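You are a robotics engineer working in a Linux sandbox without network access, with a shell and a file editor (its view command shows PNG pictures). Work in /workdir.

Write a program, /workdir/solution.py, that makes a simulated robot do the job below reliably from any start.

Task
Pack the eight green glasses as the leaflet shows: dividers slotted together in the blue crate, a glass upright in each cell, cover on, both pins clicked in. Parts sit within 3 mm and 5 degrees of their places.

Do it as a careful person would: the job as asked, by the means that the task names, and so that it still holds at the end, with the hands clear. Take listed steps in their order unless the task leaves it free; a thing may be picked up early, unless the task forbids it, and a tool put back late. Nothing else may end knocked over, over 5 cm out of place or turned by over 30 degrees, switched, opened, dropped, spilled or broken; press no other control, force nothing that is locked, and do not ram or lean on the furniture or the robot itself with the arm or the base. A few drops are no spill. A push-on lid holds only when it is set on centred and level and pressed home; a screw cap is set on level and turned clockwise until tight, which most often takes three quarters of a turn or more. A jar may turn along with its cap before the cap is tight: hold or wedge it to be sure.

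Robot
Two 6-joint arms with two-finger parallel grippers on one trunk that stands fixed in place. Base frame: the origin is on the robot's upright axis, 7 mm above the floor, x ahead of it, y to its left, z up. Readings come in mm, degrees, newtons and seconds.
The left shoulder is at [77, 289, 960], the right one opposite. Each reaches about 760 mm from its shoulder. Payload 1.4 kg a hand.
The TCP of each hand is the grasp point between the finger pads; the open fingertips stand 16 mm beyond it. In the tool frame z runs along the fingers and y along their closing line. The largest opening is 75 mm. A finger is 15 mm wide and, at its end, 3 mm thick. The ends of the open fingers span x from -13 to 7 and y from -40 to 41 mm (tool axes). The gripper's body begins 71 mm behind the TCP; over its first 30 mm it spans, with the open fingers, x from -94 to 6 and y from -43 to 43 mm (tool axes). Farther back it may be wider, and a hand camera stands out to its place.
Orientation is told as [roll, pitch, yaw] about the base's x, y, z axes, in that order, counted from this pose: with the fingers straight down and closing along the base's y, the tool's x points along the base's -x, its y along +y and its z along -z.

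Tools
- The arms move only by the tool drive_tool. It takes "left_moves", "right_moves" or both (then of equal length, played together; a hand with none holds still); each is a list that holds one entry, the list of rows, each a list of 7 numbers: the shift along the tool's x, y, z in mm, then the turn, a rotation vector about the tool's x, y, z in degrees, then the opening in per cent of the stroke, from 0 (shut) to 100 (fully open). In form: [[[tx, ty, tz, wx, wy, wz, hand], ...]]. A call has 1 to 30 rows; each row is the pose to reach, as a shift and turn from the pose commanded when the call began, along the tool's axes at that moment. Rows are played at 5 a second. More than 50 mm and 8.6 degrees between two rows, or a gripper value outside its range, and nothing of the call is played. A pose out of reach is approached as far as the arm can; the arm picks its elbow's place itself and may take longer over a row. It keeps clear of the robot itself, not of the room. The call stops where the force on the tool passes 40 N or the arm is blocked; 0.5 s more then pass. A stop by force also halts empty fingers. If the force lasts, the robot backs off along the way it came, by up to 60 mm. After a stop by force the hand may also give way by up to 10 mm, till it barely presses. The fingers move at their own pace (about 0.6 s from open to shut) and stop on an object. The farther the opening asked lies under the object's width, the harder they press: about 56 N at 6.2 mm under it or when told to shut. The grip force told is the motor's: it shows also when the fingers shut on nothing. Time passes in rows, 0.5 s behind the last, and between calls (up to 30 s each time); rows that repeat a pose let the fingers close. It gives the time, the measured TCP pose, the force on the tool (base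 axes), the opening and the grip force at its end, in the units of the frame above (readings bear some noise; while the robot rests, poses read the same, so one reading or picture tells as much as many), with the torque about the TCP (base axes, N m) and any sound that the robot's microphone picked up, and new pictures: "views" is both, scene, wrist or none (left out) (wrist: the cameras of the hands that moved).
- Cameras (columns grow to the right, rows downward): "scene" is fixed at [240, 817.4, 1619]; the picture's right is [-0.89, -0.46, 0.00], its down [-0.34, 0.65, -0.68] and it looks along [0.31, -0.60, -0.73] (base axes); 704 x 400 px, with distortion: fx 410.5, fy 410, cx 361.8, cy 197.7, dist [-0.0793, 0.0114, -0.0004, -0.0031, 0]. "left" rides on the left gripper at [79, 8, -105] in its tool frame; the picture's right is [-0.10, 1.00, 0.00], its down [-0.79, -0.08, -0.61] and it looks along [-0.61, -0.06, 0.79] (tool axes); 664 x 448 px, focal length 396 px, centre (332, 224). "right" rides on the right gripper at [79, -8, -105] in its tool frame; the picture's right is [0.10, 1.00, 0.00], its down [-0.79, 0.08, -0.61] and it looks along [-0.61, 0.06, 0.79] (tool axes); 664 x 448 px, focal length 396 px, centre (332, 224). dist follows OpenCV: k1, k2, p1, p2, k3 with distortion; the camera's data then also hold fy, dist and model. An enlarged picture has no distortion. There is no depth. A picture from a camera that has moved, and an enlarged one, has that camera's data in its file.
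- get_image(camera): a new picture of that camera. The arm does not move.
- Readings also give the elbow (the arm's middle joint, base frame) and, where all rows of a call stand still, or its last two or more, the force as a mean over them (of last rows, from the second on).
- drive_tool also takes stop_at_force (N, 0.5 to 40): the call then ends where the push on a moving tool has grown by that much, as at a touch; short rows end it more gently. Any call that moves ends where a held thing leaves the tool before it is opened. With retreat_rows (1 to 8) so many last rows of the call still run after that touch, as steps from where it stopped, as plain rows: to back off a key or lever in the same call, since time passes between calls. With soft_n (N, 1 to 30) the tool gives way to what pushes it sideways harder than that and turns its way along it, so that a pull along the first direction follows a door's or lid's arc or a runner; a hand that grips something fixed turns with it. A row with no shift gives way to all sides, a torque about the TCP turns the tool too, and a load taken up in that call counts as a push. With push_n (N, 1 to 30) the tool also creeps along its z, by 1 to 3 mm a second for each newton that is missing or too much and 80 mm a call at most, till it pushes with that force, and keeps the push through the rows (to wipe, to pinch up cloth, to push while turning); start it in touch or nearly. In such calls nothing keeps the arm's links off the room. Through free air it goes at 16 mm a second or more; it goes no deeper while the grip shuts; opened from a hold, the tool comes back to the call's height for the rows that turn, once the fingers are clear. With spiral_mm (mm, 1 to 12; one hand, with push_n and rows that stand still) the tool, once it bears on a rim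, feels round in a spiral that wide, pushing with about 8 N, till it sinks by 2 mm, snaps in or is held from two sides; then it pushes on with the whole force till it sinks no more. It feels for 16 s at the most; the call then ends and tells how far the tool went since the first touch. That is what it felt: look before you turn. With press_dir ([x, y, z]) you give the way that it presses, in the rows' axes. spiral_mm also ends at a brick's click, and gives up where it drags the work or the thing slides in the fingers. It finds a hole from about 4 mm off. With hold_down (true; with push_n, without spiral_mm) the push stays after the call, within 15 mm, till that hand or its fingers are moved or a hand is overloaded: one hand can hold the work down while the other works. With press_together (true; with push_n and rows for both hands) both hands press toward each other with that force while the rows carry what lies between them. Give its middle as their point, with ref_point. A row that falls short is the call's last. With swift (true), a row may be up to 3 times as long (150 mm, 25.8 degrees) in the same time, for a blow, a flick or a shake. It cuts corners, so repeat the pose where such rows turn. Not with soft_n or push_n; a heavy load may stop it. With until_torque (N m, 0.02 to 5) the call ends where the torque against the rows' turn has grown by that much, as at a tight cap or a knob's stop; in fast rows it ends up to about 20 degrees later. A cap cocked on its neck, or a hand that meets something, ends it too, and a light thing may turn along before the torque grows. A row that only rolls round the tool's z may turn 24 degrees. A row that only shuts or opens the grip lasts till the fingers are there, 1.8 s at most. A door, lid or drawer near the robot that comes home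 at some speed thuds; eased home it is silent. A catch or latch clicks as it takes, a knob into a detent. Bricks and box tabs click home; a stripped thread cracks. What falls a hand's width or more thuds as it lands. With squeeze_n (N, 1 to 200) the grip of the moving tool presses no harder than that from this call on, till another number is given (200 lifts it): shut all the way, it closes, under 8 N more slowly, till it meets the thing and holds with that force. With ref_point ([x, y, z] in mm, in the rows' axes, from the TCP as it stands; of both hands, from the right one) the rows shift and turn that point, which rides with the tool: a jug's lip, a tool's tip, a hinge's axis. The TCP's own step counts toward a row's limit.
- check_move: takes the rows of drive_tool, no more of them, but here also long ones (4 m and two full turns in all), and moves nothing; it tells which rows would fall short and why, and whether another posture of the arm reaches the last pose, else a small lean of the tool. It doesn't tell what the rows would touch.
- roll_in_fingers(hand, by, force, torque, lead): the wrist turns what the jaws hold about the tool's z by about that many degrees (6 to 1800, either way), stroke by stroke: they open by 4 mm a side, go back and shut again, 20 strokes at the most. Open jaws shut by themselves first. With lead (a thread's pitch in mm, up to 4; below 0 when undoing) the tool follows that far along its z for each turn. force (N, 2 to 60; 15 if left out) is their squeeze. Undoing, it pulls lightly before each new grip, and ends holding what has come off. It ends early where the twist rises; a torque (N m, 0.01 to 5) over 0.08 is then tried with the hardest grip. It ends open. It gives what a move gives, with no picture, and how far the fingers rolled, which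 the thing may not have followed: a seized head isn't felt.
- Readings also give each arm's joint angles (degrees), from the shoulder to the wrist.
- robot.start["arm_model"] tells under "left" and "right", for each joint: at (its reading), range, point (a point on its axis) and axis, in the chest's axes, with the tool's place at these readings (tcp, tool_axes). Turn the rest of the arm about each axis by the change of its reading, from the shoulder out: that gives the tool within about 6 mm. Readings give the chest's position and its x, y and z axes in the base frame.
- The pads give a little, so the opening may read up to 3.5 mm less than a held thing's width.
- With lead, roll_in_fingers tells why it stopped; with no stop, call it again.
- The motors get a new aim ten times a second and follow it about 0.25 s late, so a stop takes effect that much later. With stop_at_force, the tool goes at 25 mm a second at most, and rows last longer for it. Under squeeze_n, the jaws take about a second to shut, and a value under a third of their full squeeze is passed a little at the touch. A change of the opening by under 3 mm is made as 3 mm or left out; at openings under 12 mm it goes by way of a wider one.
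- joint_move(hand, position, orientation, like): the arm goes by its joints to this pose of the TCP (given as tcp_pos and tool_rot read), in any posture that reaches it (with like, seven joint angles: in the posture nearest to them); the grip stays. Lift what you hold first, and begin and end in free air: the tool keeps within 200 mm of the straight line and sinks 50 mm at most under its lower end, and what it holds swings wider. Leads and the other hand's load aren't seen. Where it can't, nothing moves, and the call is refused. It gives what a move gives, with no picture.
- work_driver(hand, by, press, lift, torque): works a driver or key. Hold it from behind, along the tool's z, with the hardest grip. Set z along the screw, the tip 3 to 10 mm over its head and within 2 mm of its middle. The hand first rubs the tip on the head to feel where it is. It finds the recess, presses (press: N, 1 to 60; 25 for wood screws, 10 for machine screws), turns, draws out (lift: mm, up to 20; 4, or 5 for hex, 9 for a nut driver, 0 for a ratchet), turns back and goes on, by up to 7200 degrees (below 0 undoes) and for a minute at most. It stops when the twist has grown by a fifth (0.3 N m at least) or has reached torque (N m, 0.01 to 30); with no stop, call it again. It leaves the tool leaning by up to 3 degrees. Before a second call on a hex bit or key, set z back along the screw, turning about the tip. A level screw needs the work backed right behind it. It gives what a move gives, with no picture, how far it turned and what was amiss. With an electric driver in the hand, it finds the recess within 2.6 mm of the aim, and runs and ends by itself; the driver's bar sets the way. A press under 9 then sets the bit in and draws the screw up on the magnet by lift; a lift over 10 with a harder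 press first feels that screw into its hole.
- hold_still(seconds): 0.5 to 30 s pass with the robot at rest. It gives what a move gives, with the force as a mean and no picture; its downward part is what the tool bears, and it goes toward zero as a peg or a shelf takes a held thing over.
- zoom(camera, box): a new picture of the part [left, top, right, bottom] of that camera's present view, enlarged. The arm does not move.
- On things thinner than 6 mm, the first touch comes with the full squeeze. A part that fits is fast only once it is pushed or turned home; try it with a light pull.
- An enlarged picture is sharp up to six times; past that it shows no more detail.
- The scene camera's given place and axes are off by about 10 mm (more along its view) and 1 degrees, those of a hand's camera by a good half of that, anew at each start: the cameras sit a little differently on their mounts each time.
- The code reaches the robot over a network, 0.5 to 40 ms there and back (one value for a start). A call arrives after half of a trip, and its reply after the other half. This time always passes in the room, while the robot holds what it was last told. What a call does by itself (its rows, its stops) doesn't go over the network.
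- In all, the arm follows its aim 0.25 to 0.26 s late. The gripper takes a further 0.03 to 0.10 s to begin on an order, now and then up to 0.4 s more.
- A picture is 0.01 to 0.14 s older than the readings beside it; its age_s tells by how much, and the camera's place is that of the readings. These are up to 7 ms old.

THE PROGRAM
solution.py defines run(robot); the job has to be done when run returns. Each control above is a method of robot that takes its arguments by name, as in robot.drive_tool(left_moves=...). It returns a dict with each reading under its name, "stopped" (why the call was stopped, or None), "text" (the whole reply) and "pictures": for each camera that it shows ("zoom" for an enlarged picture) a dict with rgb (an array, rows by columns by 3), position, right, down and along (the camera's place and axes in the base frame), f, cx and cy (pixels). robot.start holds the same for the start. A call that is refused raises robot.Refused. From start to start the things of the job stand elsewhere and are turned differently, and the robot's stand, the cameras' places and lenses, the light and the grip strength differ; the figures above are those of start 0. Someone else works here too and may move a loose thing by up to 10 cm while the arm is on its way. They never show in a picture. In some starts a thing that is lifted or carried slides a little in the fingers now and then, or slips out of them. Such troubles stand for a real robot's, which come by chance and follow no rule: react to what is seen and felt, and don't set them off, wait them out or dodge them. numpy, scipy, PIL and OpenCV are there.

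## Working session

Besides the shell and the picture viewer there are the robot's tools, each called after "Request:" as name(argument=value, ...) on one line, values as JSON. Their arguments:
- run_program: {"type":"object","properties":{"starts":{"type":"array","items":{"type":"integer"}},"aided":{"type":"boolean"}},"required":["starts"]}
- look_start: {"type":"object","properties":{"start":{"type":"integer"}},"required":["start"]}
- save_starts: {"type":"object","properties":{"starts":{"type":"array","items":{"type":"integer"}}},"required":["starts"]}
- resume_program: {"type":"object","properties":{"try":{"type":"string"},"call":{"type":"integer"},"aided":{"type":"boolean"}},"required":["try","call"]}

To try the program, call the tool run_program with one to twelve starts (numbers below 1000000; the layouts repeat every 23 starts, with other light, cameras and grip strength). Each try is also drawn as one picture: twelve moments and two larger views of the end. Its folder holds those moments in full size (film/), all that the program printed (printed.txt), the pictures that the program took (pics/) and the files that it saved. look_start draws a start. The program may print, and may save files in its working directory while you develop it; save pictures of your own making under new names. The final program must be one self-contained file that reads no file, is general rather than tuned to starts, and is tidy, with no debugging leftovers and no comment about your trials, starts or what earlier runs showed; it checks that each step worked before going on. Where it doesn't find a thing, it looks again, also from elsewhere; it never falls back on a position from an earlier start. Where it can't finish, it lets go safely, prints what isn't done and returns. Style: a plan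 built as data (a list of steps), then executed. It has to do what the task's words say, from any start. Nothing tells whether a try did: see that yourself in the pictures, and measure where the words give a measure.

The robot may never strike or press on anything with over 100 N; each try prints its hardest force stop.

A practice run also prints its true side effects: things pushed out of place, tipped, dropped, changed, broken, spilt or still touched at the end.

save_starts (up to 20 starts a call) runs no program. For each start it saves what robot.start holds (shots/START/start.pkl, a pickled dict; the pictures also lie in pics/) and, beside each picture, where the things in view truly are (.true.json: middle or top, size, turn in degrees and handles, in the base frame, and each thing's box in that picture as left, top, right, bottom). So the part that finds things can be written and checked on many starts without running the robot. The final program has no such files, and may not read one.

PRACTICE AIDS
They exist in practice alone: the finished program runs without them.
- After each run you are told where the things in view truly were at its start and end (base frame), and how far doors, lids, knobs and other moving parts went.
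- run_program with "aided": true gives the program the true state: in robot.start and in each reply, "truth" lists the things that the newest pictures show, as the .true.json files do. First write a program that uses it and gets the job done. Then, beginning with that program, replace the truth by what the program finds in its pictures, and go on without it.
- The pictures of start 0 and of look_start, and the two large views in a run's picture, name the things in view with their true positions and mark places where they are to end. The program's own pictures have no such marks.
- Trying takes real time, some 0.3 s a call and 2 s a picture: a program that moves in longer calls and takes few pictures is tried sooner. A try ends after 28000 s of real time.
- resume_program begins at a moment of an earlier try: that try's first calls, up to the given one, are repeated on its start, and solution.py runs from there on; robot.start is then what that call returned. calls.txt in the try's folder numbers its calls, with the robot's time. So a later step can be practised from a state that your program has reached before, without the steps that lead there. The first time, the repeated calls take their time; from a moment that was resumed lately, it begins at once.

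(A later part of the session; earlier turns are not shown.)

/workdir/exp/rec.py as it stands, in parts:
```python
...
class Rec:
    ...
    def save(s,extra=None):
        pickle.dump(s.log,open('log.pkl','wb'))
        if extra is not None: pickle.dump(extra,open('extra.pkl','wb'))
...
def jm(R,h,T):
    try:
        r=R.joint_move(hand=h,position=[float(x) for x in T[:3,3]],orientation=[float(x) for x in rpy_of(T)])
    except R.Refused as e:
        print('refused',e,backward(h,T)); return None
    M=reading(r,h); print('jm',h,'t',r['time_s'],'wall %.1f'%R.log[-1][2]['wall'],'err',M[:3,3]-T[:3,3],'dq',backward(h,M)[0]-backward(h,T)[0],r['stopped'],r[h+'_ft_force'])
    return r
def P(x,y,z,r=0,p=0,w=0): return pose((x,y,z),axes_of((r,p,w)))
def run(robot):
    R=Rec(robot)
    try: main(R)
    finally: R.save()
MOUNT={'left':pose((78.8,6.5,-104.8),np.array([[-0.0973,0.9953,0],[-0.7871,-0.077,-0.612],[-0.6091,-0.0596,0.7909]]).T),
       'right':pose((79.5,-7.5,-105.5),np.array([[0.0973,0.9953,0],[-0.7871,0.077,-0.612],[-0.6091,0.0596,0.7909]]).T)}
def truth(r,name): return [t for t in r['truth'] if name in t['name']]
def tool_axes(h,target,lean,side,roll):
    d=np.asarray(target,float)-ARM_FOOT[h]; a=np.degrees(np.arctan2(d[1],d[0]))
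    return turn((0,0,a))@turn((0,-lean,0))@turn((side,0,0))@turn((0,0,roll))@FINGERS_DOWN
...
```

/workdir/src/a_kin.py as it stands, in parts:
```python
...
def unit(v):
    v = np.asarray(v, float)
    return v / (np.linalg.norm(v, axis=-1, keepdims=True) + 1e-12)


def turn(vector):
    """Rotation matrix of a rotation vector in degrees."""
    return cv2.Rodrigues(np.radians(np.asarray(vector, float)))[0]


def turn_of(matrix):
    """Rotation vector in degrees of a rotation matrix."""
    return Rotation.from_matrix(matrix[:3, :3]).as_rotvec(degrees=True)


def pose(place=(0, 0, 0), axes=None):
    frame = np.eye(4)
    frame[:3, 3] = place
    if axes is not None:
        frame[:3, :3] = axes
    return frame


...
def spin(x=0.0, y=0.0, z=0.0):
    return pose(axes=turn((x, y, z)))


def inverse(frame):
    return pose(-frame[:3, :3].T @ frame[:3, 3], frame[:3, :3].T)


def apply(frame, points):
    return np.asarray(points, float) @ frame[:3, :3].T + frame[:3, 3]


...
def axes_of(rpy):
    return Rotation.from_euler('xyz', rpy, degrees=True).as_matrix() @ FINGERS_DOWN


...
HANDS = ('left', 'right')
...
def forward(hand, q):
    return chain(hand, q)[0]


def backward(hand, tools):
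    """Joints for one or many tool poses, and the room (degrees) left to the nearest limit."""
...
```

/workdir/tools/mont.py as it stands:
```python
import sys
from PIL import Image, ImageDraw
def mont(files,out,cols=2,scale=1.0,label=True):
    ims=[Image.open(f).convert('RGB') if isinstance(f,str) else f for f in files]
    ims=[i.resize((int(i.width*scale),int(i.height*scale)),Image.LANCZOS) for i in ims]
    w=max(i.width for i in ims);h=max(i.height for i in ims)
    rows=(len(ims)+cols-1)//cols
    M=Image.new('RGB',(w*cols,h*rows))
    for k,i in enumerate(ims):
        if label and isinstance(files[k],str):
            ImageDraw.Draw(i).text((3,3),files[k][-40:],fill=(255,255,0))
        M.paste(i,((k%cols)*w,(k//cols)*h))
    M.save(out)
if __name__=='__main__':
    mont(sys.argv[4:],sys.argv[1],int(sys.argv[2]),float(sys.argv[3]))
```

```bash
cd /workdir; python3 - <<'E'
s=open('exp/rec.py').read()
s=s.replace("""    try: main(R)
    finally: R.save()""","""    import sys,traceback
    old=sys.stdout; sys.stdout=open('out.txt','w')
    try: main(R)
    except Exception: traceback.print_exc(file=sys.stdout); traceback.print_exc(file=old)
    finally: R.save(); sys.stdout.close(); sys.stdout=old""")
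s+='''
def camT(p): return pose(p['position'],np.array([p['right'],p['down'],p['along']]).T)
def proj(p,X):
    c=apply(inverse(camT(p)),X); return c[...,:2]/c[...,2:]*p['f']+[p['cx'],p['cy']]
def zoomat(R,h,uv,k):
    w,hh=664/k,448/k
    l=float(np.clip(uv[0]-w/2,0,664-w)); t=float(np.clip(uv[1]-hh/2,0,448-hh))
    return R.zoom(camera=h,box=[l,t,l+w,t+hh])['pictures']['zoom']
def view(h,target,dist,lean,side,roll,px=(332,110)):
    A=tool_axes(h,target,lean,side,roll)
    ray=A@MOUNT[h][:3,:3]@unit([(px[0]-332)/396.5,(px[1]-224)/396.5,1])
    return pose(np.asarray(target)-ray*dist-A@MOUNT[h][:3,3],A)
'''
open('exp/rec.py','w').write(s)
E
cat > exp/e3.py <<'E'
def main(R):
    t=truth(R.start,'blue glass crate')[0]
    C=pose(t['centre'],turn((0,0,t['yaw'])))
    park={'left':P(250,480,960),'right':P(250,-480,960)}
    for h in HANDS: jm(R,h,park[h])
    def shot(h,X,dist,lean,side,roll,k):
        T=view(h,X,dist,lean,side,roll)
        if T[2,3]<835: print('low',T[2,3]); T[2,3]=835
        if jm(R,h,T):
            R.hold_still(seconds=0.5)
            p=R.get_image(camera=h)['pictures'][h]
            zoomat(R,h,proj(p,X),k)
    shot('left',apply(C,(128,0,23)),190,-10,0,0,4)
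    shot('left',apply(C,(128,58,23)),190,-10,0,0,4)
    shot('left',apply(C,(128,58,10)),220,30,0,0,3)
    shot('left',apply(C,(64,-58,10)),220,20,0,0,4)
    t=truth(R.start,'cover')[0]
    V=pose(t['centre'],turn((0,0,t['yaw'])))
    shot('left',apply(V,(-140,0,-20)),230,10,0,0,2)
    shot('left',apply(V,(-140,0,-20)),230,0,0,-80,2)
    shot('left',apply(V,(0,0,30)),200,0,0,-60,3)
    shot('left',apply(V,(0,0,30)),300,0,0,-60,2)
    shot('left',apply(V,(0,0,30)),300,0,0,90,2)
    shot('left',apply(V,(0,180,-10)),230,0,-25,-90,2)
    shot('left',apply(V,(0,180,-10)),230,0,25,-90,2)
    jm(R,'left',park['left'])
    for t in truth(R.start,'pin'):
        shot('right',np.array(t['centre']),220,-10,0,0,5)
        shot('right',np.array(t['centre']),230,10,0,60,5)
    for t in truth(R.start,'dessert')[-2:]:
        shot('right',np.array(t['centre']),220,-15,0,0,3)
        shot('right',np.array(t['centre']),230,25,0,0,2.5)
    # side views of the right gripper from the left camera
    jm(R,'left',P(330,130,1000,0,-52,-75))
    for w in (15,-30,105):
        jm(R,'right',P(380,-90,940,0,0,w)); R.get_image(camera='left')
    R.drive_tool(right_moves=[[[0,0,0,0,0,0,0]]*5]);R.get_image(camera='left')
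E
cat src/a_kin.py exp/rec.py exp/e3.py > solution.py
```

```text
(no output)
```

Request:
run_program(starts=[3], aided=true)

```text
start 3: the program ran to its end; ended at 51 s after 82 calls; force stops 0; side effects: none; picture: runs/006_start3/film.png
truly, at the start (base frame, mm): blue glass crate middle [387.0, 21.0, 766.0], turned 82.0 degrees; long divider middle [383.0, 391.0, 771.0], turned 7.0 degrees; short divider middle [453.0, 442.0, 771.0], turned 7.0 degrees; short divider middle [304.0, 425.0, 771.0], turned 7.0 degrees; short divider middle [374.0, 475.0, 771.0], turned 7.0 degrees; green dessert glass middle [551.0, -202.0, 784.0], turned -85.0 degrees; green dessert glass middle [576.0, -270.0, 784.0], turned 175.0 degrees; green dessert glass middle [619.0, -353.0, 780.0], turned -62.0 degrees; green dessert glass middle [471.0, -209.0, 784.0], turned -85.0 degrees; green dessert glass middle [477.0, -288.0, 784.0], turned -85.0 degrees; green dessert glass middle [484.0, -368.0, 784.0], turned -85.0 degrees; green dessert glass middle [391.0, -215.0, 784.0], turned -85.0 degrees; green dessert glass middle [358.0, -302.0, 784.0], turned -29.0 degrees; clear crate cover middle [394.0, 296.0, 783.0], turned 7.0 degrees; red locking pin middle [550.0, -349.0, 760.0], turned 12.0 degrees; red locking pin middle [348.0, -406.0, 760.0], turned -136.0 degrees
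truly, at the end (base frame, mm): blue glass crate middle [387.0, 21.0, 766.0], turned 82.0 degrees; long divider middle [383.0, 391.0, 771.0], turned 7.0 degrees; short divider middle [453.0, 442.0, 771.0], turned 7.0 degrees; short divider middle [304.0, 425.0, 771.0], turned 7.0 degrees; short divider middle [374.0, 475.0, 771.0], turned 7.0 degrees; green dessert glass middle [551.0, -202.0, 784.0], turned -85.0 degrees; green dessert glass middle [576.0, -270.0, 784.0], turned 175.0 degrees; green dessert glass middle [619.0, -353.0, 780.0], turned -62.0 degrees; green dessert glass middle [471.0, -209.0, 784.0], turned -85.0 degrees; green dessert glass middle [477.0, -288.0, 784.0], turned -85.0 degrees; green dessert glass middle [484.0, -368.0, 784.0], turned -85.0 degrees; green dessert glass middle [391.0, -215.0, 784.0], turned -85.0 degrees; green dessert glass middle [358.0, -302.0, 784.0], turned -29.0 degrees; clear crate cover middle [394.0, 296.0, 783.0], turned 7.0 degrees; red locking pin middle [550.0, -349.0, 760.0], turned 12.0 degrees; red locking pin middle [348.0, -406.0, 760.0], turned -136.0 degrees
```

```bash
cd /workdir; D=$(ls -d runs/* | tail -1); grep -v "^jm" $D/out.txt; Z=($(ls $D/pics/*zoom.png)); echo ${#Z[@]}; python3 tools/mont.py view/a.png 2 1 ${Z[@]:0:6};  python3 tools/mont.py view/b.png 3 0.75 ${Z[@]:6:12}; python3 tools/mont.py view/c.png 2 1 $(ls $D/pics/*left.png | tail -4)
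```

```text
refused it found no way there; nothing moved (array([ -5.61, -17.44, 144.14,  43.3 ,   0.1 ,   0.54]), np.float64(30.855963731700854))
refused it found no way there; nothing moved (array([-5.75, 77.54, 13.76, 98.7 ,  0.01, -0.04]), np.float64(-72.70144179886394))
17
```

View /workdir/view/a.png

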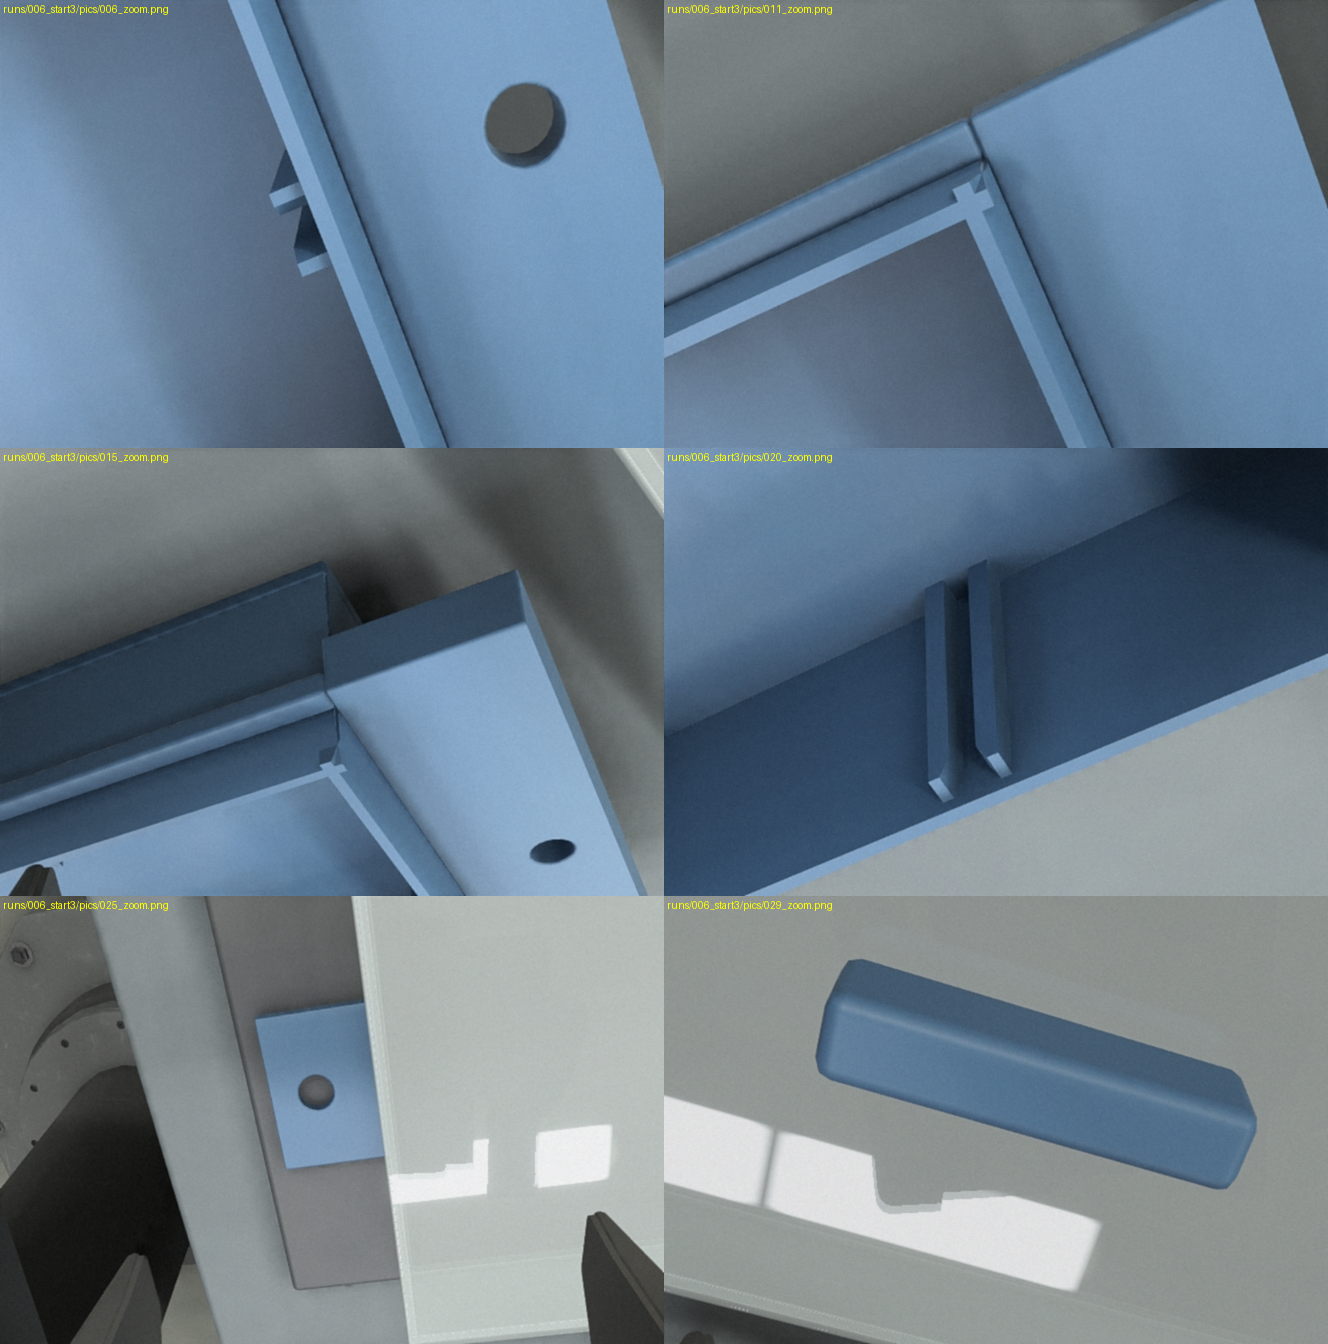

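View /workdir/view/b.png

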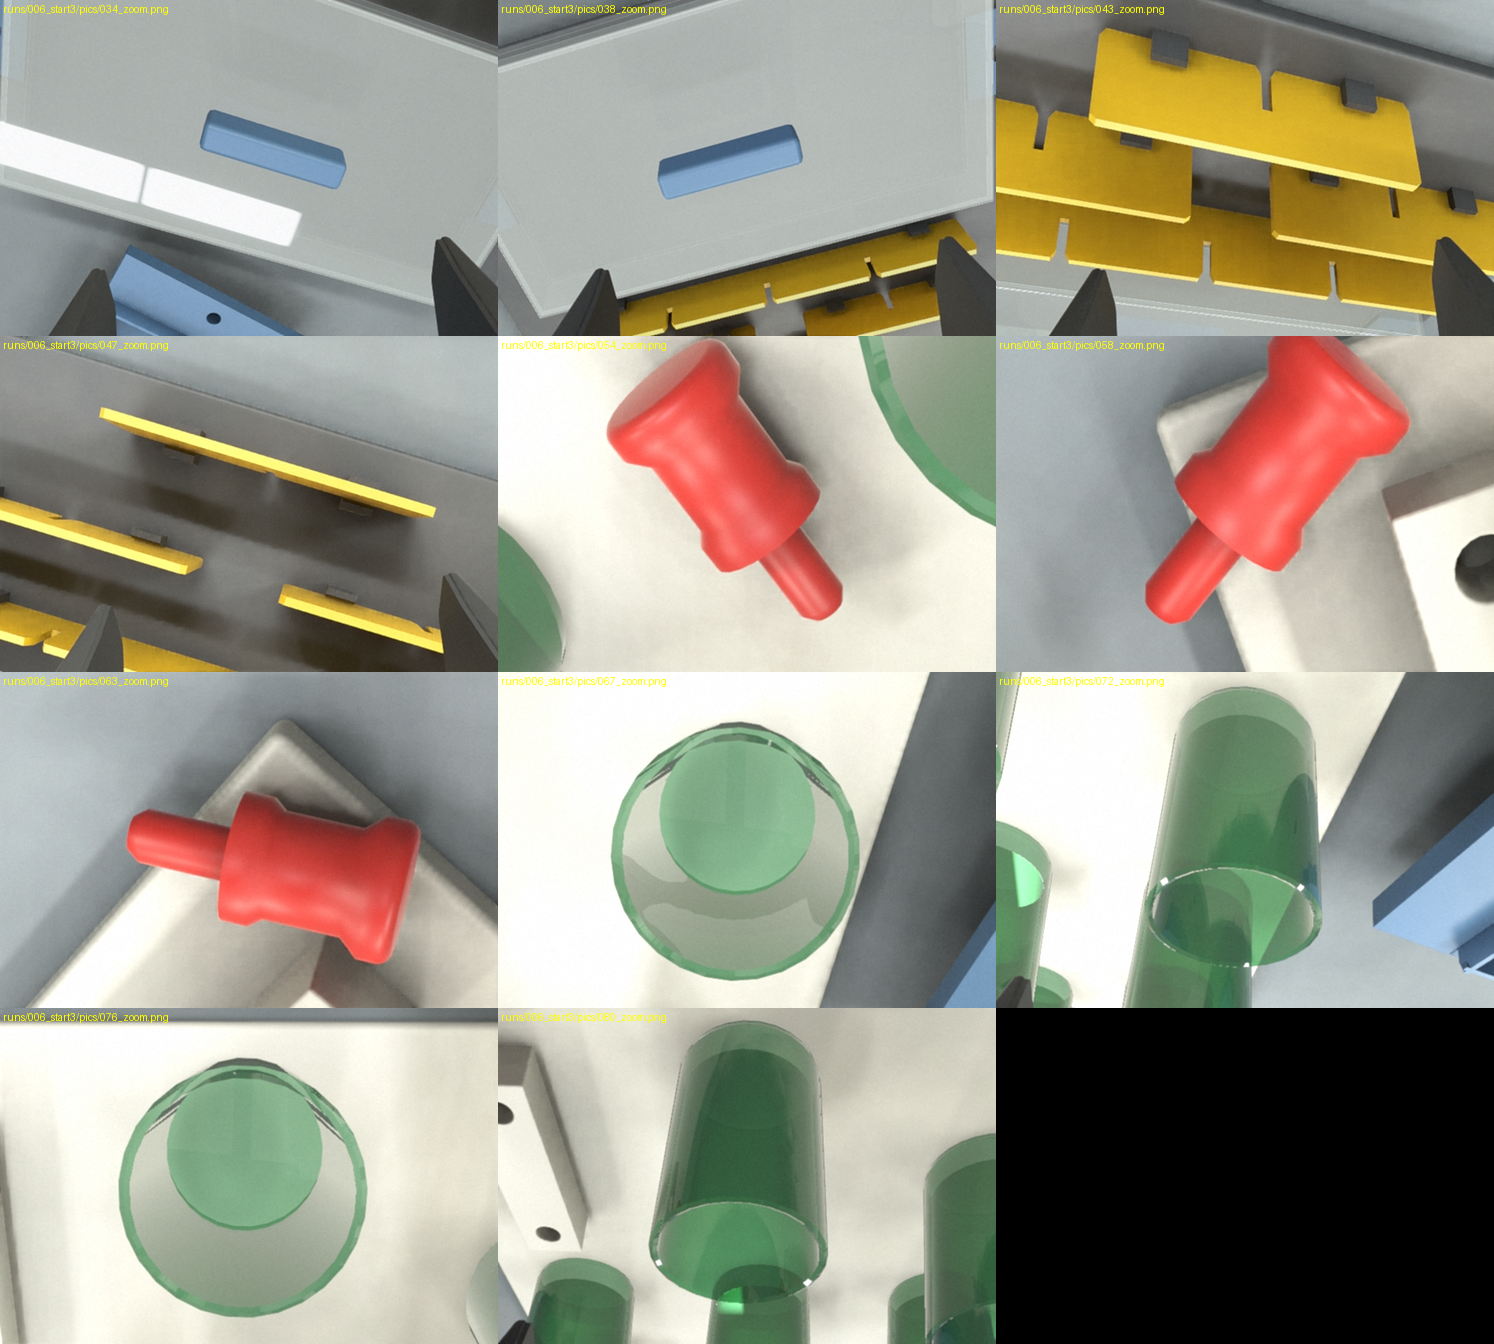

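View /workdir/view/c.png

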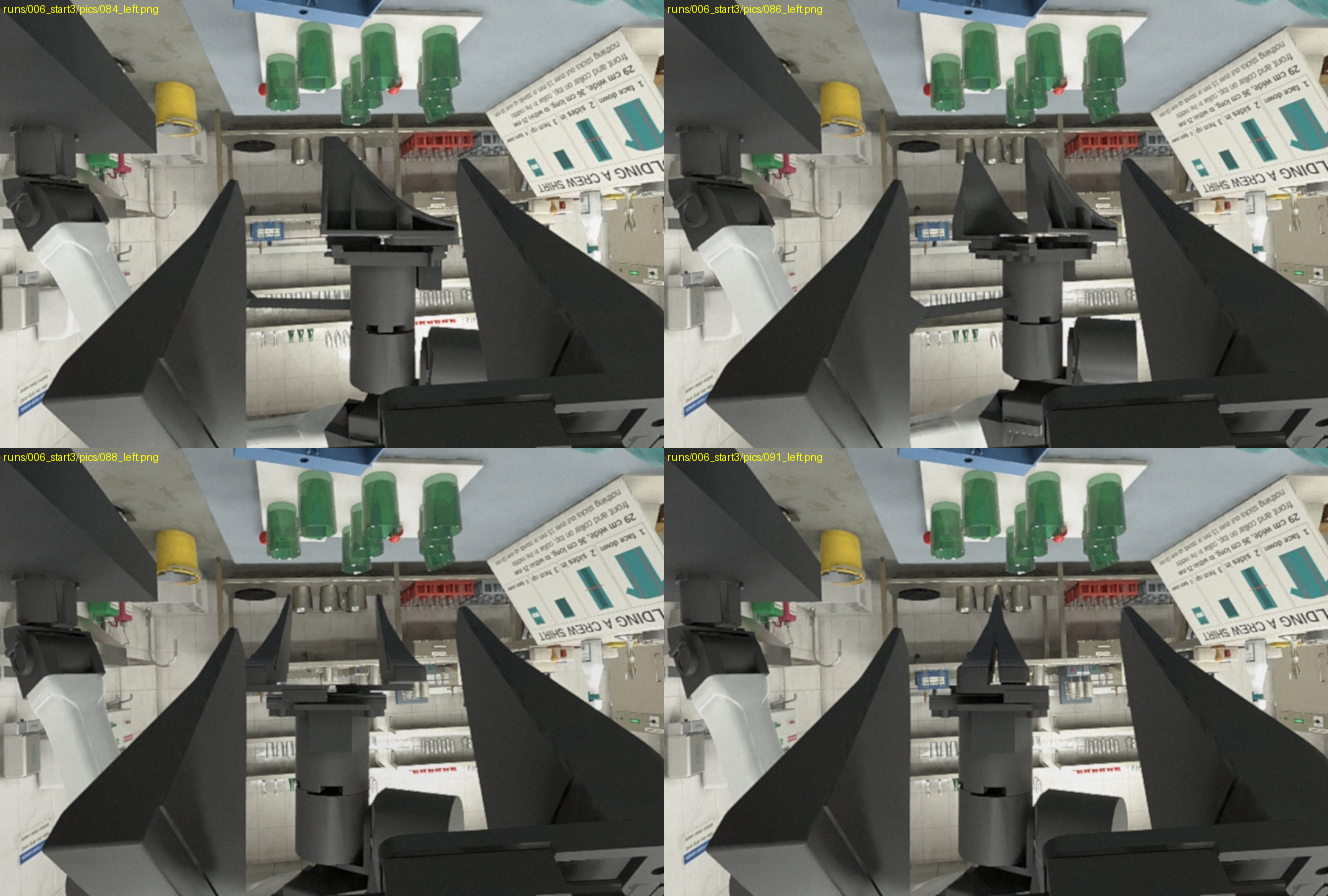

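```bash
cd /workdir; cat > tools/data.py <<'E'
import sys,pickle,json,glob,os
sys.path.insert(0,'/workdir/src'); sys.path.insert(0,'/workdir/tools')
from a_kin import *
from PIL import Image
from mont import mont
np.set_printoptions(precision=2,suppress=True,linewidth=200)
def load(run):
    log=pickle.load(open(run+'/log.pkl','rb')); out=[]; last={}
    for i,(name,kw,r) in enumerate(log):
        if 'left_tcp_pos' in r or 'right_tcp_pos' in r: last={**last,**r}
        for c,p in (r.get('pictures') or {}).items():
            f=f'{run}/pics/{i:03d}_{c}.png'
            out.append(dict(i=i,cam=c,of=kw.get('camera',c),file=f,p=p,state=last,truth=r.get('truth')))
    return log,out
def rgb(d): return np.array(Image.open(d['file']).convert('RGB'))
def camT(p):
    U,_,V=np.linalg.svd(np.array([p['right'],p['down'],p['along']]).T); return pose(p['position'],U@V)
def reading(r,h): return pose(r[h+'_tcp_pos'],axes_of(r[h+'_tool_rot']))
def pj(p,T,X):
    c=apply(T,X); return c[...,:2]/c[...,2:]*p['f']+[p['cx'],p['cy']]
E
cat > tools/crate_fit.py <<'E'
from data import *
PAR=dict(L=165.5,W=67.5,fz=36.,fb=22.,ix=126.5,iy=58.5,top=46.,lip=2.,floor=4.,hx=150.,hr=4.2,ox=135.5)
def model(P,step=4.):
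    g=type('P',(),P); pts=[];tan=[];bri=[];ids=[]
    def line(a,b,bright,n,id):
        a=np.array(a,float);b=np.array(b,float)
        for t in (np.arange(n)+.5)/n:
            for sx in (1,-1):
                for sy in (1,-1):
                    s=np.array([sx,sy,1]); pts.append((a+(b-a)*t)*s); tan.append(unit(b-a)*s); bri.append(np.array(bright)*s); ids.append(id)
    line((g.L,0,g.fz),(g.L,g.W-2,g.fz),(-1,0,0),14,0)
    line((g.ox+2,g.W,g.fz),(g.L-2,g.W,g.fz),(0,-1,0),7,1)
    line((g.L,0,g.fb),(g.L,g.W-2,g.fb),(0,0,-1),8,2)
    line((g.ox+2,g.W,g.fb),(g.L-2,g.W,g.fb),(0,0,-1),4,3)
    line((g.L,g.W,g.fb+2),(g.L,g.W,g.fz-2),(0,0,0),2,4)
    line((g.ix,8,g.top),(g.ix,g.iy-2,g.top),(1,0,0),9,5)
    line((8,g.iy,g.top),(56,g.iy,g.top),(0,1,0),9,6); line((72,g.iy,g.top),(124,g.iy,g.top),(0,1,0),9,6)
    line((g.ix,10,g.floor),(g.ix,g.iy-6,g.floor),(-1,0,0),6,7)
    line((10,g.iy,g.floor),(54,g.iy,g.floor),(0,-1,0),6,8); line((74,g.iy,g.floor),(120,g.iy,g.floor),(0,-1,0),6,8)
    line((g.ix+g.lip,0,g.top),(g.ix+g.lip,g.iy-2,g.top),(-1,0,0),6,9)
    line((0,g.iy+g.lip,g.top),(124,g.iy+g.lip,g.top),(0,-1,0),12,10)
    for a in np.radians((np.arange(6)+.5)*30):
        c=np.array([g.hx+g.hr*np.cos(a),g.hr*np.sin(a),g.fz]);t=np.array([-np.sin(a),np.cos(a),0])*.01
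        line(c-t,c+t,(np.cos(a),np.sin(a),0),1,11)
    B=[]
    for s in (1,-1):
        for lo,hi in (((g.ix,-g.W,g.fb),(g.L,g.W,g.fz)),((g.ix,-g.W,0),(g.ox,g.W,g.fz)),((-g.ox,g.iy,0),(g.ox,g.W,g.fz)),
                      ((g.ix,-g.iy-2,0),(g.ix+g.lip,g.iy+2,g.top)),((-g.ix-2,g.iy,0),(g.ix+2,g.iy+g.lip,g.top))):
            a=np.array(lo)*[s,s,1];b=np.array(hi)*[s,s,1];B.append((np.minimum(a,b),np.maximum(a,b)))
    return np.array(pts),np.array(tan),np.array(bri),np.array(ids),np.array(B)
def hidden(pts,eye,B,skip=.8):
    d=unit(eye-pts); d=np.where(abs(d)<1e-9,1e-9,d)
    t0=(B[None,:,0]+.05-pts[:,None])/d[:,None];t1=(B[None,:,1]-.05-pts[:,None])/d[:,None]
    n=np.minimum(t0,t1).max(-1);f=np.maximum(t0,t1).min(-1)
    return ((f>np.maximum(n,0)+.1)).any(1)
def fingers(im):
    pass
def prep(im):
    f=im.astype(np.float32); 
    return f
def measure(img,p,T,M,r,mask):
    pts,tan,bri,ids,B=M
    uv=pj(p,T,pts); t=unit(pj(p,T,pts+tan*.1)-uv); n=np.stack([-t[:,1],t[:,0]],1)
    pol=np.sign(((pj(p,T,pts+bri*.1)-uv)*n).sum(1))
    ok=~hidden(pts,inverse(T)[:3,3],B)&(uv[:,0]>3)&(uv[:,0]<660)&(uv[:,1]>3)&(uv[:,1]<444)
    ok&=mask[np.clip(uv[:,1].astype(int),0,447),np.clip(uv[:,0].astype(int),0,663)]==0
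    s=np.arange(-r-1.5,r+1.51,.5)
    prof=0
    for k in (-1.5,0,1.5):
        xy=(uv[:,None]+n[:,None]*s[None,:,None]+t[:,None]*k).astype(np.float32)
        prof=prof+cv2.remap(img,xy[...,0],xy[...,1],cv2.INTER_LINEAR,borderMode=cv2.BORDER_REPLICATE)/3
    d=prof[:,3:]-prof[:,:-3]; s=(s[3:]+s[:-3])/2
    mag=np.linalg.norm(d,axis=2)
    sil=np.isin(ids,(0,1,2,3,4))
    mag=np.where((d.sum(2)*pol[:,None]<0)&~sil[:,None],0,mag)
    pk=(mag[:,1:-1]>=mag[:,:-2])&(mag[:,1:-1]>mag[:,2:])
    sc=np.where(pk,np.sqrt(mag[:,1:-1])*np.exp(-.5*(s[1:-1]/r)**2),0)
    k=sc.argmax(1)+1; i=np.arange(len(k))
    a,b,c=mag[i,k-1],mag[i,k],mag[i,k+1]
    off=s[k]+.25*(a-c)/np.minimum(a-2*b+c,-1e-6)
    good=ok&(b>7)&(sc.max(1)>0)
    return uv+n*off[:,None],n,good,ok
def jac(p,T,X,n):
    c=apply(T,X); g=np.concatenate([n*p['f']/c[:,2:],-(n*c[:,:2]).sum(1,keepdims=True)*p['f']/c[:,2:]**2],1)@T[:3,:3]
    return np.concatenate([g,np.cross(X,g)*np.pi/180],1)
def delta(x): return pose(x[:3],turn(x[3:]))
def track(img,p,T,M,mask,rs=(14,10,6,4,2.5,2)):
    for r in rs:
        y,n,good,ok=measure(img,p,T,M,r,mask)
        for it in range(4):
            e=((y-pj(p,T,M[0]))*n).sum(1)[good]; J=jac(p,T,M[0][good],n[good])
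            w=1/(1+(e/(r*.25))**2)**2
            H=(J.T*w)@J+np.eye(6)*.01
            T=T@delta(np.linalg.solve(H,(J.T*w)@e))
    return T,(abs(e)<.7).sum()/ok.sum(),(y,n,good,ok),H
def blue(im):
    f=cv2.GaussianBlur(im.astype(np.float32),(0,0),1.2); return np.log((f[...,2]+8)/(f[...,0]+8)),np.log((f[...,2]+8)/(f[...,1]+8))
def fmask(ds):
    st=np.stack([rgb(d) for d in ds]).astype(np.float32)
    v=st.max(3); m=(np.percentile(v,85,axis=0)<115)|(np.percentile(st[...,2]-st[...,0],90,axis=0)-np.percentile(st[...,2]-st[...,0],10,axis=0)<12)
    m[:130]=0
    m=cv2.morphologyEx(m.astype(np.uint8),cv2.MORPH_OPEN,np.ones((3,3)))
    return cv2.dilate(m,np.ones((11,11)))
def coarse(im,p,T,M,mask):
    b,g=blue(im); m=((b>.36)&(g>.12)).astype(np.float32)-.4; m[mask>0]=0
    t=np.zeros(m.shape,np.float32)
    X=np.array([[sx*a,sy*67.5,z] for sx in (1,-1) for sy in (1,-1) for a,z in ((165.5,36),(165.5,22),(135,0))])
    cv2.fillConvexPoly(t,cv2.convexHull(pj(p,T,X).astype(np.int32)),1)
    r=cv2.matchTemplate(cv2.copyMakeBorder(m,70,70,70,70,cv2.BORDER_CONSTANT),t,cv2.TM_CCORR)
    k=np.array(cv2.minMaxLoc(r)[3])-70
    return spin(-np.degrees(k[1]/p['f']),np.degrees(k[0]/p['f']),0)@T
def draw(im,p,T,M,ok,z=2):
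    v=cv2.resize(im,None,fx=z,fy=z,interpolation=cv2.INTER_CUBIC)
    for u in pj(p,T,M[0])[ok]: cv2.circle(v,tuple(int(round(a)) for a in (u+.5)*z-.5),1,(255,0,0),-1)
    return Image.fromarray(v)
if __name__=='__main__':
    M=model(PAR); res=[]; ims=[]
    for run in sorted(glob.glob('runs/005_*')):
        log,ds=load(run); t=[t for t in log[0][2]['truth'] if 'blue glass crate' in t['name']][0]
        C=pose(np.array(t['centre'])-[0,0,23],turn((0,0,t['yaw'])))
        for h in HANDS:
            dd=[d for d in ds if d['cam']==h and d['i']>0 and os.path.exists(d['file'])]
            mask=fmask(dd); sc=[]
            for d in dd:
                im=rgb(d); T0=coarse(im,d['p'],inverse(camT(d['p']))@C,M,mask); img=prep(im)
                T,q,m,H=max((track(img,d['p'],pose(T0[:3,3]*k,T0[:3,:3]),M,mask) for k in (.96,1,1.04)),key=lambda a:a[1])
                res.append(dict(run=run,h=h,d=d,T=T,q=q,C=C,mask=mask)); sc.append(q)
                if len(ims)<4 and d['i']%7==0: ims.append(draw(im,d['p'],T,M,m[3],1))
            print(run,h,len(dd),np.percentile(sc,[0,10,50,90]))
    pickle.dump(res,open('/tmp/res.pkl','wb')); mont(ims,'view/a.png',2)
E
time python3 tools/crate_fit.py
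```

```text
runs/005_start10 left 10 [0.07 0.08 0.14 0.23]
runs/005_start10 right 8 [0.05 0.1  0.14 0.27]
runs/005_start19 left 9 [0.08 0.1  0.14 0.82]
runs/005_start19 right 9 [0.09 0.09 0.12 0.18]
runs/005_start2 left 10 [0.11 0.12 0.17 0.38]
runs/005_start2 right 10 [0.1  0.11 0.15 0.19]
runs/005_start3 left 11 [0.04 0.08 0.16 0.19]
runs/005_start3 right 9 [0.06 0.06 0.13 0.18]
real	0m9.130s
user	0m8.835s
sys	0m0.286s
```

View /workdir/view/a.png

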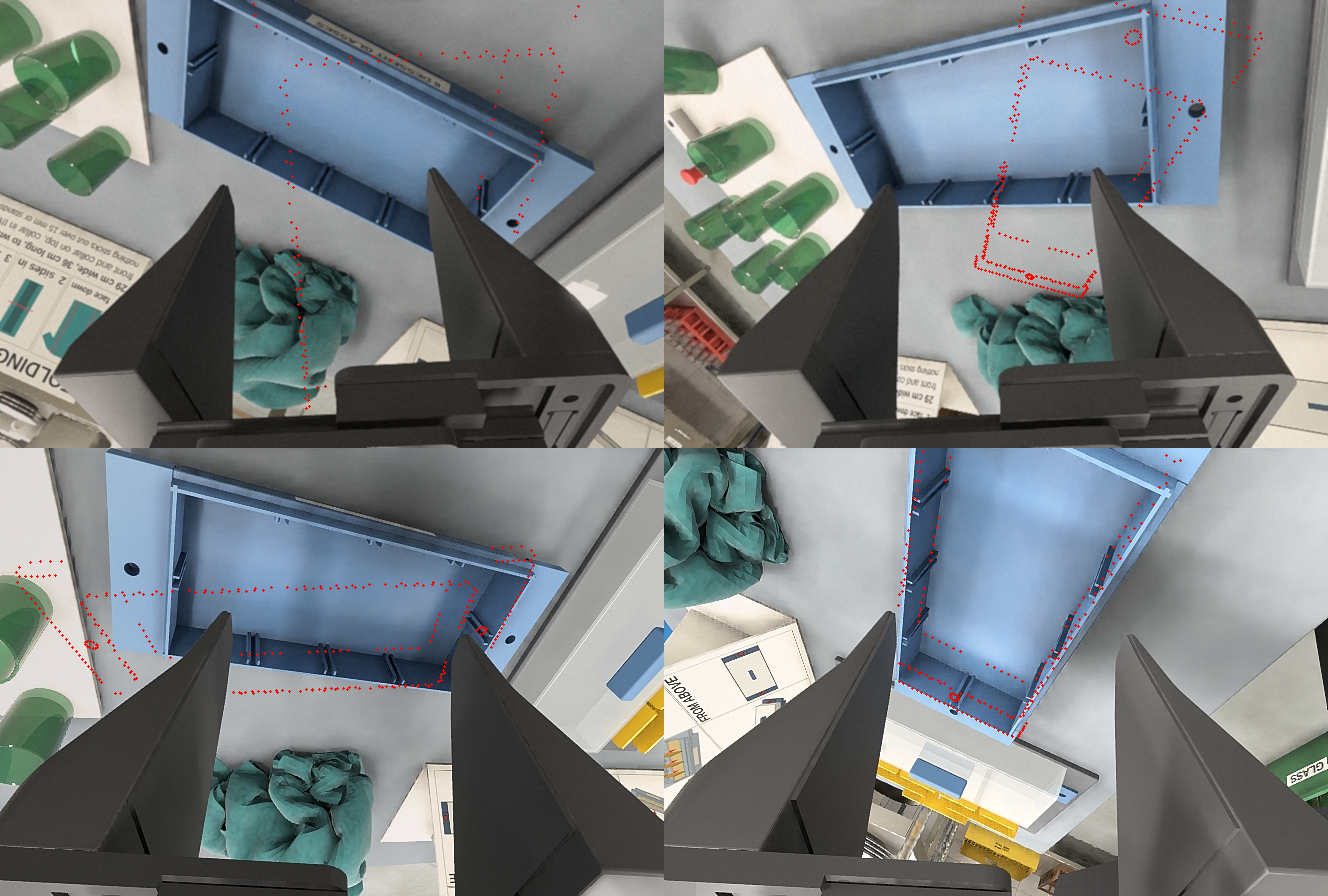

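```bash
cd /workdir; ls runs/005_start3/pics/*.png | wc -l; ls runs/005_start3/pics | grep png | head -14 | tr '\n' ' '; ls runs/005_start3/pics | head -8; df -h /workdir /tmp | cat; du -sh runs/005_start3
python3 - <<'E'
s=open('tools/data.py').read()
s=s.replace("out=[]; last={}\n","out=[]; last={}\n    F={c:sorted(glob.glob(f'{run}/pics/*_{c}.png'),key=lambda f:int(os.path.basename(f).split('_')[0])) for c in ('left','right','scene','zoom')}\n")
s=s.replace("f=f'{run}/pics/{i:03d}_{c}.png'","f=F[c].pop(0) if F[c] else ''")
open('tools/data.py','w').write(s)
E
time python3 tools/crate_fit.py
```

```text
76
000_left.png 000_right.png 000_scene.png 006_left.png 009_left.png 012_left.png 016_left.png 019_left.png 023_left.png 026_left.png 029_left.png 033_left.png 036_left.png 040_left.png 000_left.json
000_left.png
000_right.json
000_right.png
000_scene.json
000_scene.png
006_left.json
006_left.png
Filesystem      Size  Used Avail Use% Mounted on
/dev/vda        252G  1.7G   80G   2% /
/dev/vda        252G  1.7G   80G   2% /
37M	runs/005_start3
runs/005_start10 left 36 [0.13 0.18 0.44 0.66]
runs/005_start10 right 36 [0.2  0.39 0.63 0.87]
runs/005_start19 left 36 [0.11 0.22 0.73 0.86]
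runs/005_start19 right 36 [0.33 0.5  0.71 0.81]
runs/005_start2 left 36 [0.45 0.7  0.81 0.87]
runs/005_start2 right 36 [0.22 0.4  0.75 0.93]
runs/005_start3 left 36 [0.14 0.53 0.75 0.85]
runs/005_start3 right 36 [0.18 0.42 0.65 0.81]
real	0m32.310s
user	0m30.509s
sys	0m1.673s
```

```bash
cd /workdir; cat > tools/crate_ba.py <<'E'
from crate_fit import *
res=pickle.load(open('/tmp/res.pkl','rb'))
P=dict(PAR); keys=[k for k in P if k not in ('L','top','ox')]
intr=np.array([396.5,331.5,223.5])
for r in res: r['im']=rgb(r['d'])
for it in range(6):
    M=model(P); D=[model({**P,k:P[k]+.1})[0]*10-M[0]*10 for k in keys]
    p=dict(f=intr[0],cx=intr[1],cy=intr[2])
    n_=len(keys)+4; A=np.eye(n_)*.01;b=np.zeros(n_); E=[];I=[]
    for r in res:
        if r['q']<.55: continue
        r['T'],r['q'],(y,n,g,ok),H=track(prep(r['im']),p,r['T'],M,r['mask'],rs=(3,2.5))
        uv=pj(p,r['T'],M[0]); e=((y-uv)*n).sum(1)[g]; J=jac(p,r['T'],M[0][g],n[g]); w=1/(1+(e/(1.5 if it<2 else .6))**2)**2
        xn=(uv[g]-intr[1:])/intr[0]
        K=np.column_stack([(J[:,:3]*d[g]).sum(1) for d in D]+[(xn*n[g]).sum(1),n[g],(xn*n[g]).sum(1)*(xn**2).sum(1)*4])
        H=np.linalg.inv((J.T*w)@J);X=(K.T*w)@J
        A+=(K.T*w)@K-X@H@X.T; b+=(K.T*w)@e-X@H@((J.T*w)@e); E+=list(e);I+=list(M[3][g])
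    print('with k1',np.linalg.solve(A,b)[-4:])
    x=np.linalg.solve(A[:-1,:-1],b[:-1])
    for k,v in zip(keys,x): P[k]+=v
    intr+=x[-3:]
    print({k:round(float(v),2) for k,v in P.items()},intr,np.median(np.abs(E)),np.median([r['q'] for r in res]))
E=np.array(E);I=np.array(I)
print([(i,round(float(np.median(abs(E[I==i]))),2),round(float(np.mean(abs(E[I==i])<.7)),2)) for i in range(12)])
E
time python3 tools/crate_ba.py
```

```text
with k1 [-0.11  0.1   0.35 -0.21]
{'L': 165.5, 'W': 67.31, 'fz': 35.95, 'fb': 23.74, 'ix': 126.3, 'iy': 58.35, 'top': 46.0, 'lip': 2.26, 'floor': 4.13, 'hx': 150.87, 'hr': 3.98, 'ox': 135.5} [396.35 331.62 223.52] 0.17769275108935512 0.6882019285309131
with k1 [-0.1  -0.01  0.41 -0.24]
{'L': 165.5, 'W': 67.27, 'fz': 35.92, 'fb': 24.23, 'ix': 126.27, 'iy': 58.33, 'top': 46.0, 'lip': 2.29, 'floor': 4.12, 'hx': 151.73, 'hr': 3.95, 'ox': 135.5} [396.21 331.62 223.55] 0.14971332542429425 0.7336210513696577
with k1 [ 0.19 -0.06  0.31 -0.14]
{'L': 165.5, 'W': 67.28, 'fz': 35.94, 'fb': 24.25, 'ix': 126.28, 'iy': 58.33, 'top': 46.0, 'lip': 2.26, 'floor': 4.17, 'hx': 151.98, 'hr': 4.05, 'ox': 135.5} [396.37 331.58 223.65] 0.1500417576923877 0.7437352408464589
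with k1 [ 0.1  -0.03  0.27 -0.13]
{'L': 165.5, 'W': 67.28, 'fz': 35.94, 'fb': 24.26, 'ix': 126.29, 'iy': 58.34, 'top': 46.0, 'lip': 2.25, 'floor': 4.2, 'hx': 152.13, 'hr': 4.13, 'ox': 135.5} [396.45 331.56 223.72] 0.145470195856172 0.749231950844854
with k1 [ 0.06 -0.02  0.23 -0.13]
{'L': 165.5, 'W': 67.28, 'fz': 35.94, 'fb': 24.26, 'ix': 126.29, 'iy': 58.34, 'top': 46.0, 'lip': 2.25, 'floor': 4.21, 'hx': 152.22, 'hr': 4.18, 'ox': 135.5} [396.48 331.55 223.75] 0.14350448400569057 0.7519201228878648
with k1 [ 0.04 -0.01  0.22 -0.13]
{'L': 165.5, 'W': 67.28, 'fz': 35.94, 'fb': 24.26, 'ix': 126.29, 'iy': 58.34, 'top': 46.0, 'lip': 2.25, 'floor': 4.21, 'hx': 152.27, 'hr': 4.22, 'ox': 135.5} [396.5  331.56 223.76] 0.14352910869366578 0.7476034402030607
[(0, 0.1, 0.97), (1, 0.17, 0.91), (2, 0.16, 0.76), (3, 0.18, 0.82), (4, 0.44, 0.68), (5, 0.15, 0.94), (6, 0.12, 0.98), (7, 0.15, 0.81), (8, 0.19, 0.76), (9, 0.18, 0.84), (10, 0.17, 0.88), (11, 0.26, 0.81)]
real	0m9.549s
user	0m9.263s
sys	0m0.418s
```

```bash
cd /workdir; cat > tools/arm_id0.py <<'E'
from crate_fit import *
from scipy.optimize import least_squares
P=dict(PAR); P.update(W=67.3,fb=24.2,ix=126.3,iy=58.35,lip=2.25,floor=4.2,hx=152.35,hr=4.25)
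M=model(P); p=dict(f=396.5,cx=331.5,cy=223.5)
res=pickle.load(open('/tmp/res.pkl','rb'))
out=[]
for run in sorted(set(r['run'] for r in res)):
  for h in HANDS:
    rs=[r for r in res if r['run']==run and r['h']==h]
    Ms=[inverse(reading(r['d']['state'],h))@camT(r['d']['p']) for r in rs]
    mount=pose(np.mean([m[:3,3] for m in Ms],0),Rotation.from_matrix([m[:3,:3] for m in Ms]).mean().as_matrix())
    print(run,h,mount[:3,3],np.std([m[:3,3] for m in Ms],0),turn_of(mount).round(3).tolist())
    for r in rs:
        r['j']=backward(h,camT(r['d']['p'])@inverse(mount))[0]; r['mount']=mount
        r['T'],r['q'],_,r['H']=track(prep(rgb(r['d'])),p,r['T'],M,r['mask'],rs=(4,2.5,2))
    pred=lambda x,r: inverse(forward(h,r['j']+x[:6])@delta(x[6:12])@mount)@r['C']@delta(x[12:18])
    for it in range(2):
        def f(x):
            o=[]
            for r in rs:
                if r['q']>.6: E=inverse(pred(x,r))@r['T']; o+=[*E[:3,3],*turn_of(E)*3]
            return np.r_[o,x*.05]
        x=least_squares(f,np.zeros(18),loss='soft_l1').x
        for r in rs:
            T,q,_,H=track(prep(rgb(r['d'])),p,pred(x,r),M,r['mask'],rs=(6,4,2.5,2))
            if q>r['q']: r['T'],r['q'],r['H']=T,q,H
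    print('   q',np.percentile([r['q'] for r in rs],[0,10,50]),x,'rms',np.sqrt((f(x)[:-18].reshape(-1,6)**2).mean(0))/[1,1,1,3,3,3])
    out+=[{k:v for k,v in r.items()} for r in rs]
pickle.dump(out,open('/tmp/res2.pkl','wb'))
E
time python3 tools/arm_id0.py
```

```text
runs/005_start10 left [  78.74    6.54 -104.81] [0.19 0.14 0.17] [-28.454, -31.378, 91.827]
   q [0.11 0.23 0.52] [ -4.18  -0.63   3.54  -7.35  -4.54   0.57 -10.29   8.66 -26.76  -0.08  -1.1   -5.74  -2.06  -3.83   5.4   -0.67  -1.12  -4.46] rms [7.9  6.12 3.24 0.18 0.24 0.17]
runs/005_start10 right [  79.44   -7.53 -105.55] [0.19 0.18 0.17] [-30.568, -27.758, 81.129]
   q [0.83 0.88 0.93] [-0.77  0.33  0.32  0.75 -0.41 -1.58 -8.58 -3.15  9.57  0.2   0.13  0.79 -1.51  2.43 -0.82  0.51 -0.5  -1.02] rms [0.61 0.65 0.36 0.07 0.08 0.1 ]
runs/005_start19 left [  78.77    6.53 -104.82] [0.15 0.16 0.13] [-28.417, -31.401, 91.836]
   q [0.78 0.82 0.87] [-0.49  0.39  1.08 -0.74 -1.94  2.98 -3.51  2.69  3.12  0.68 -0.45  0.9   5.82 -4.73 -6.59  0.09 -1.03  0.05] rms [0.67 0.6  0.42 0.08 0.11 0.07]
runs/005_start19 right [  79.53   -7.54 -105.55] [0.18 0.17 0.12] [-30.538, -27.738, 81.192]
   q [0.71 0.79 0.85] [ -0.29   0.06   0.45   0.38   0.39  -0.72 -12.71  -1.48   9.19   0.37  -0.18   0.36   1.73   1.34  -1.12  -0.4   -0.23  -0.18] rms [0.72 0.72 0.31 0.1  0.09 0.13]
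runs/005_start2 left [  78.75    6.48 -104.77] [0.15 0.16 0.19] [-28.448, -31.376, 91.713]
   q [0.74 0.79 0.87] [-1.11 -0.17  0.53 -1.31 -2.55 -0.52 -1.24 -2.   -0.11  0.16  0.07  1.01  0.87 -0.47 -1.4  -0.17  0.05 -0.14] rms [0.61 0.69 0.31 0.05 0.07 0.09]
runs/005_start2 right [  79.5    -7.54 -105.55] [0.16 0.19 0.14] [-30.558, -27.695, 81.051]
   q [0.82 0.83 0.96] [-1.62  0.09  0.92  3.21 -0.05  0.37  1.   -2.85  1.41  0.49  0.54  2.55 -8.23 -5.87 -0.86  0.41  0.53 -1.31] rms [0.69 0.75 0.43 0.06 0.1  0.13]
runs/005_start3 left [  78.78    6.51 -104.85] [0.13 0.14 0.18] [-28.445, -31.343, 91.7]
   q [0.78 0.82 0.91] [ 1.5   0.51  0.09  3.1   0.82 -0.89 -5.31 -3.54  0.83 -0.84 -0.64  1.8   5.09  9.26  1.66  0.46  0.41  1.17] rms [0.78 0.66 0.37 0.14 0.11 0.09]
runs/005_start3 right [  79.55   -7.52 -105.54] [0.13 0.18 0.17] [-30.584, -27.695, 81.042]
   q [0.69 0.79 0.86] [ 0.73  0.56  0.74 -3.17  1.01  1.26  2.52  2.06  4.37 -0.28 -0.2  -0.31  4.54 -3.61 -7.05  0.83 -0.24  0.26] rms [0.71 0.81 0.47 0.12 0.1  0.14]
real	0m28.241s
user	0m28.052s
sys	0m0.174s
```

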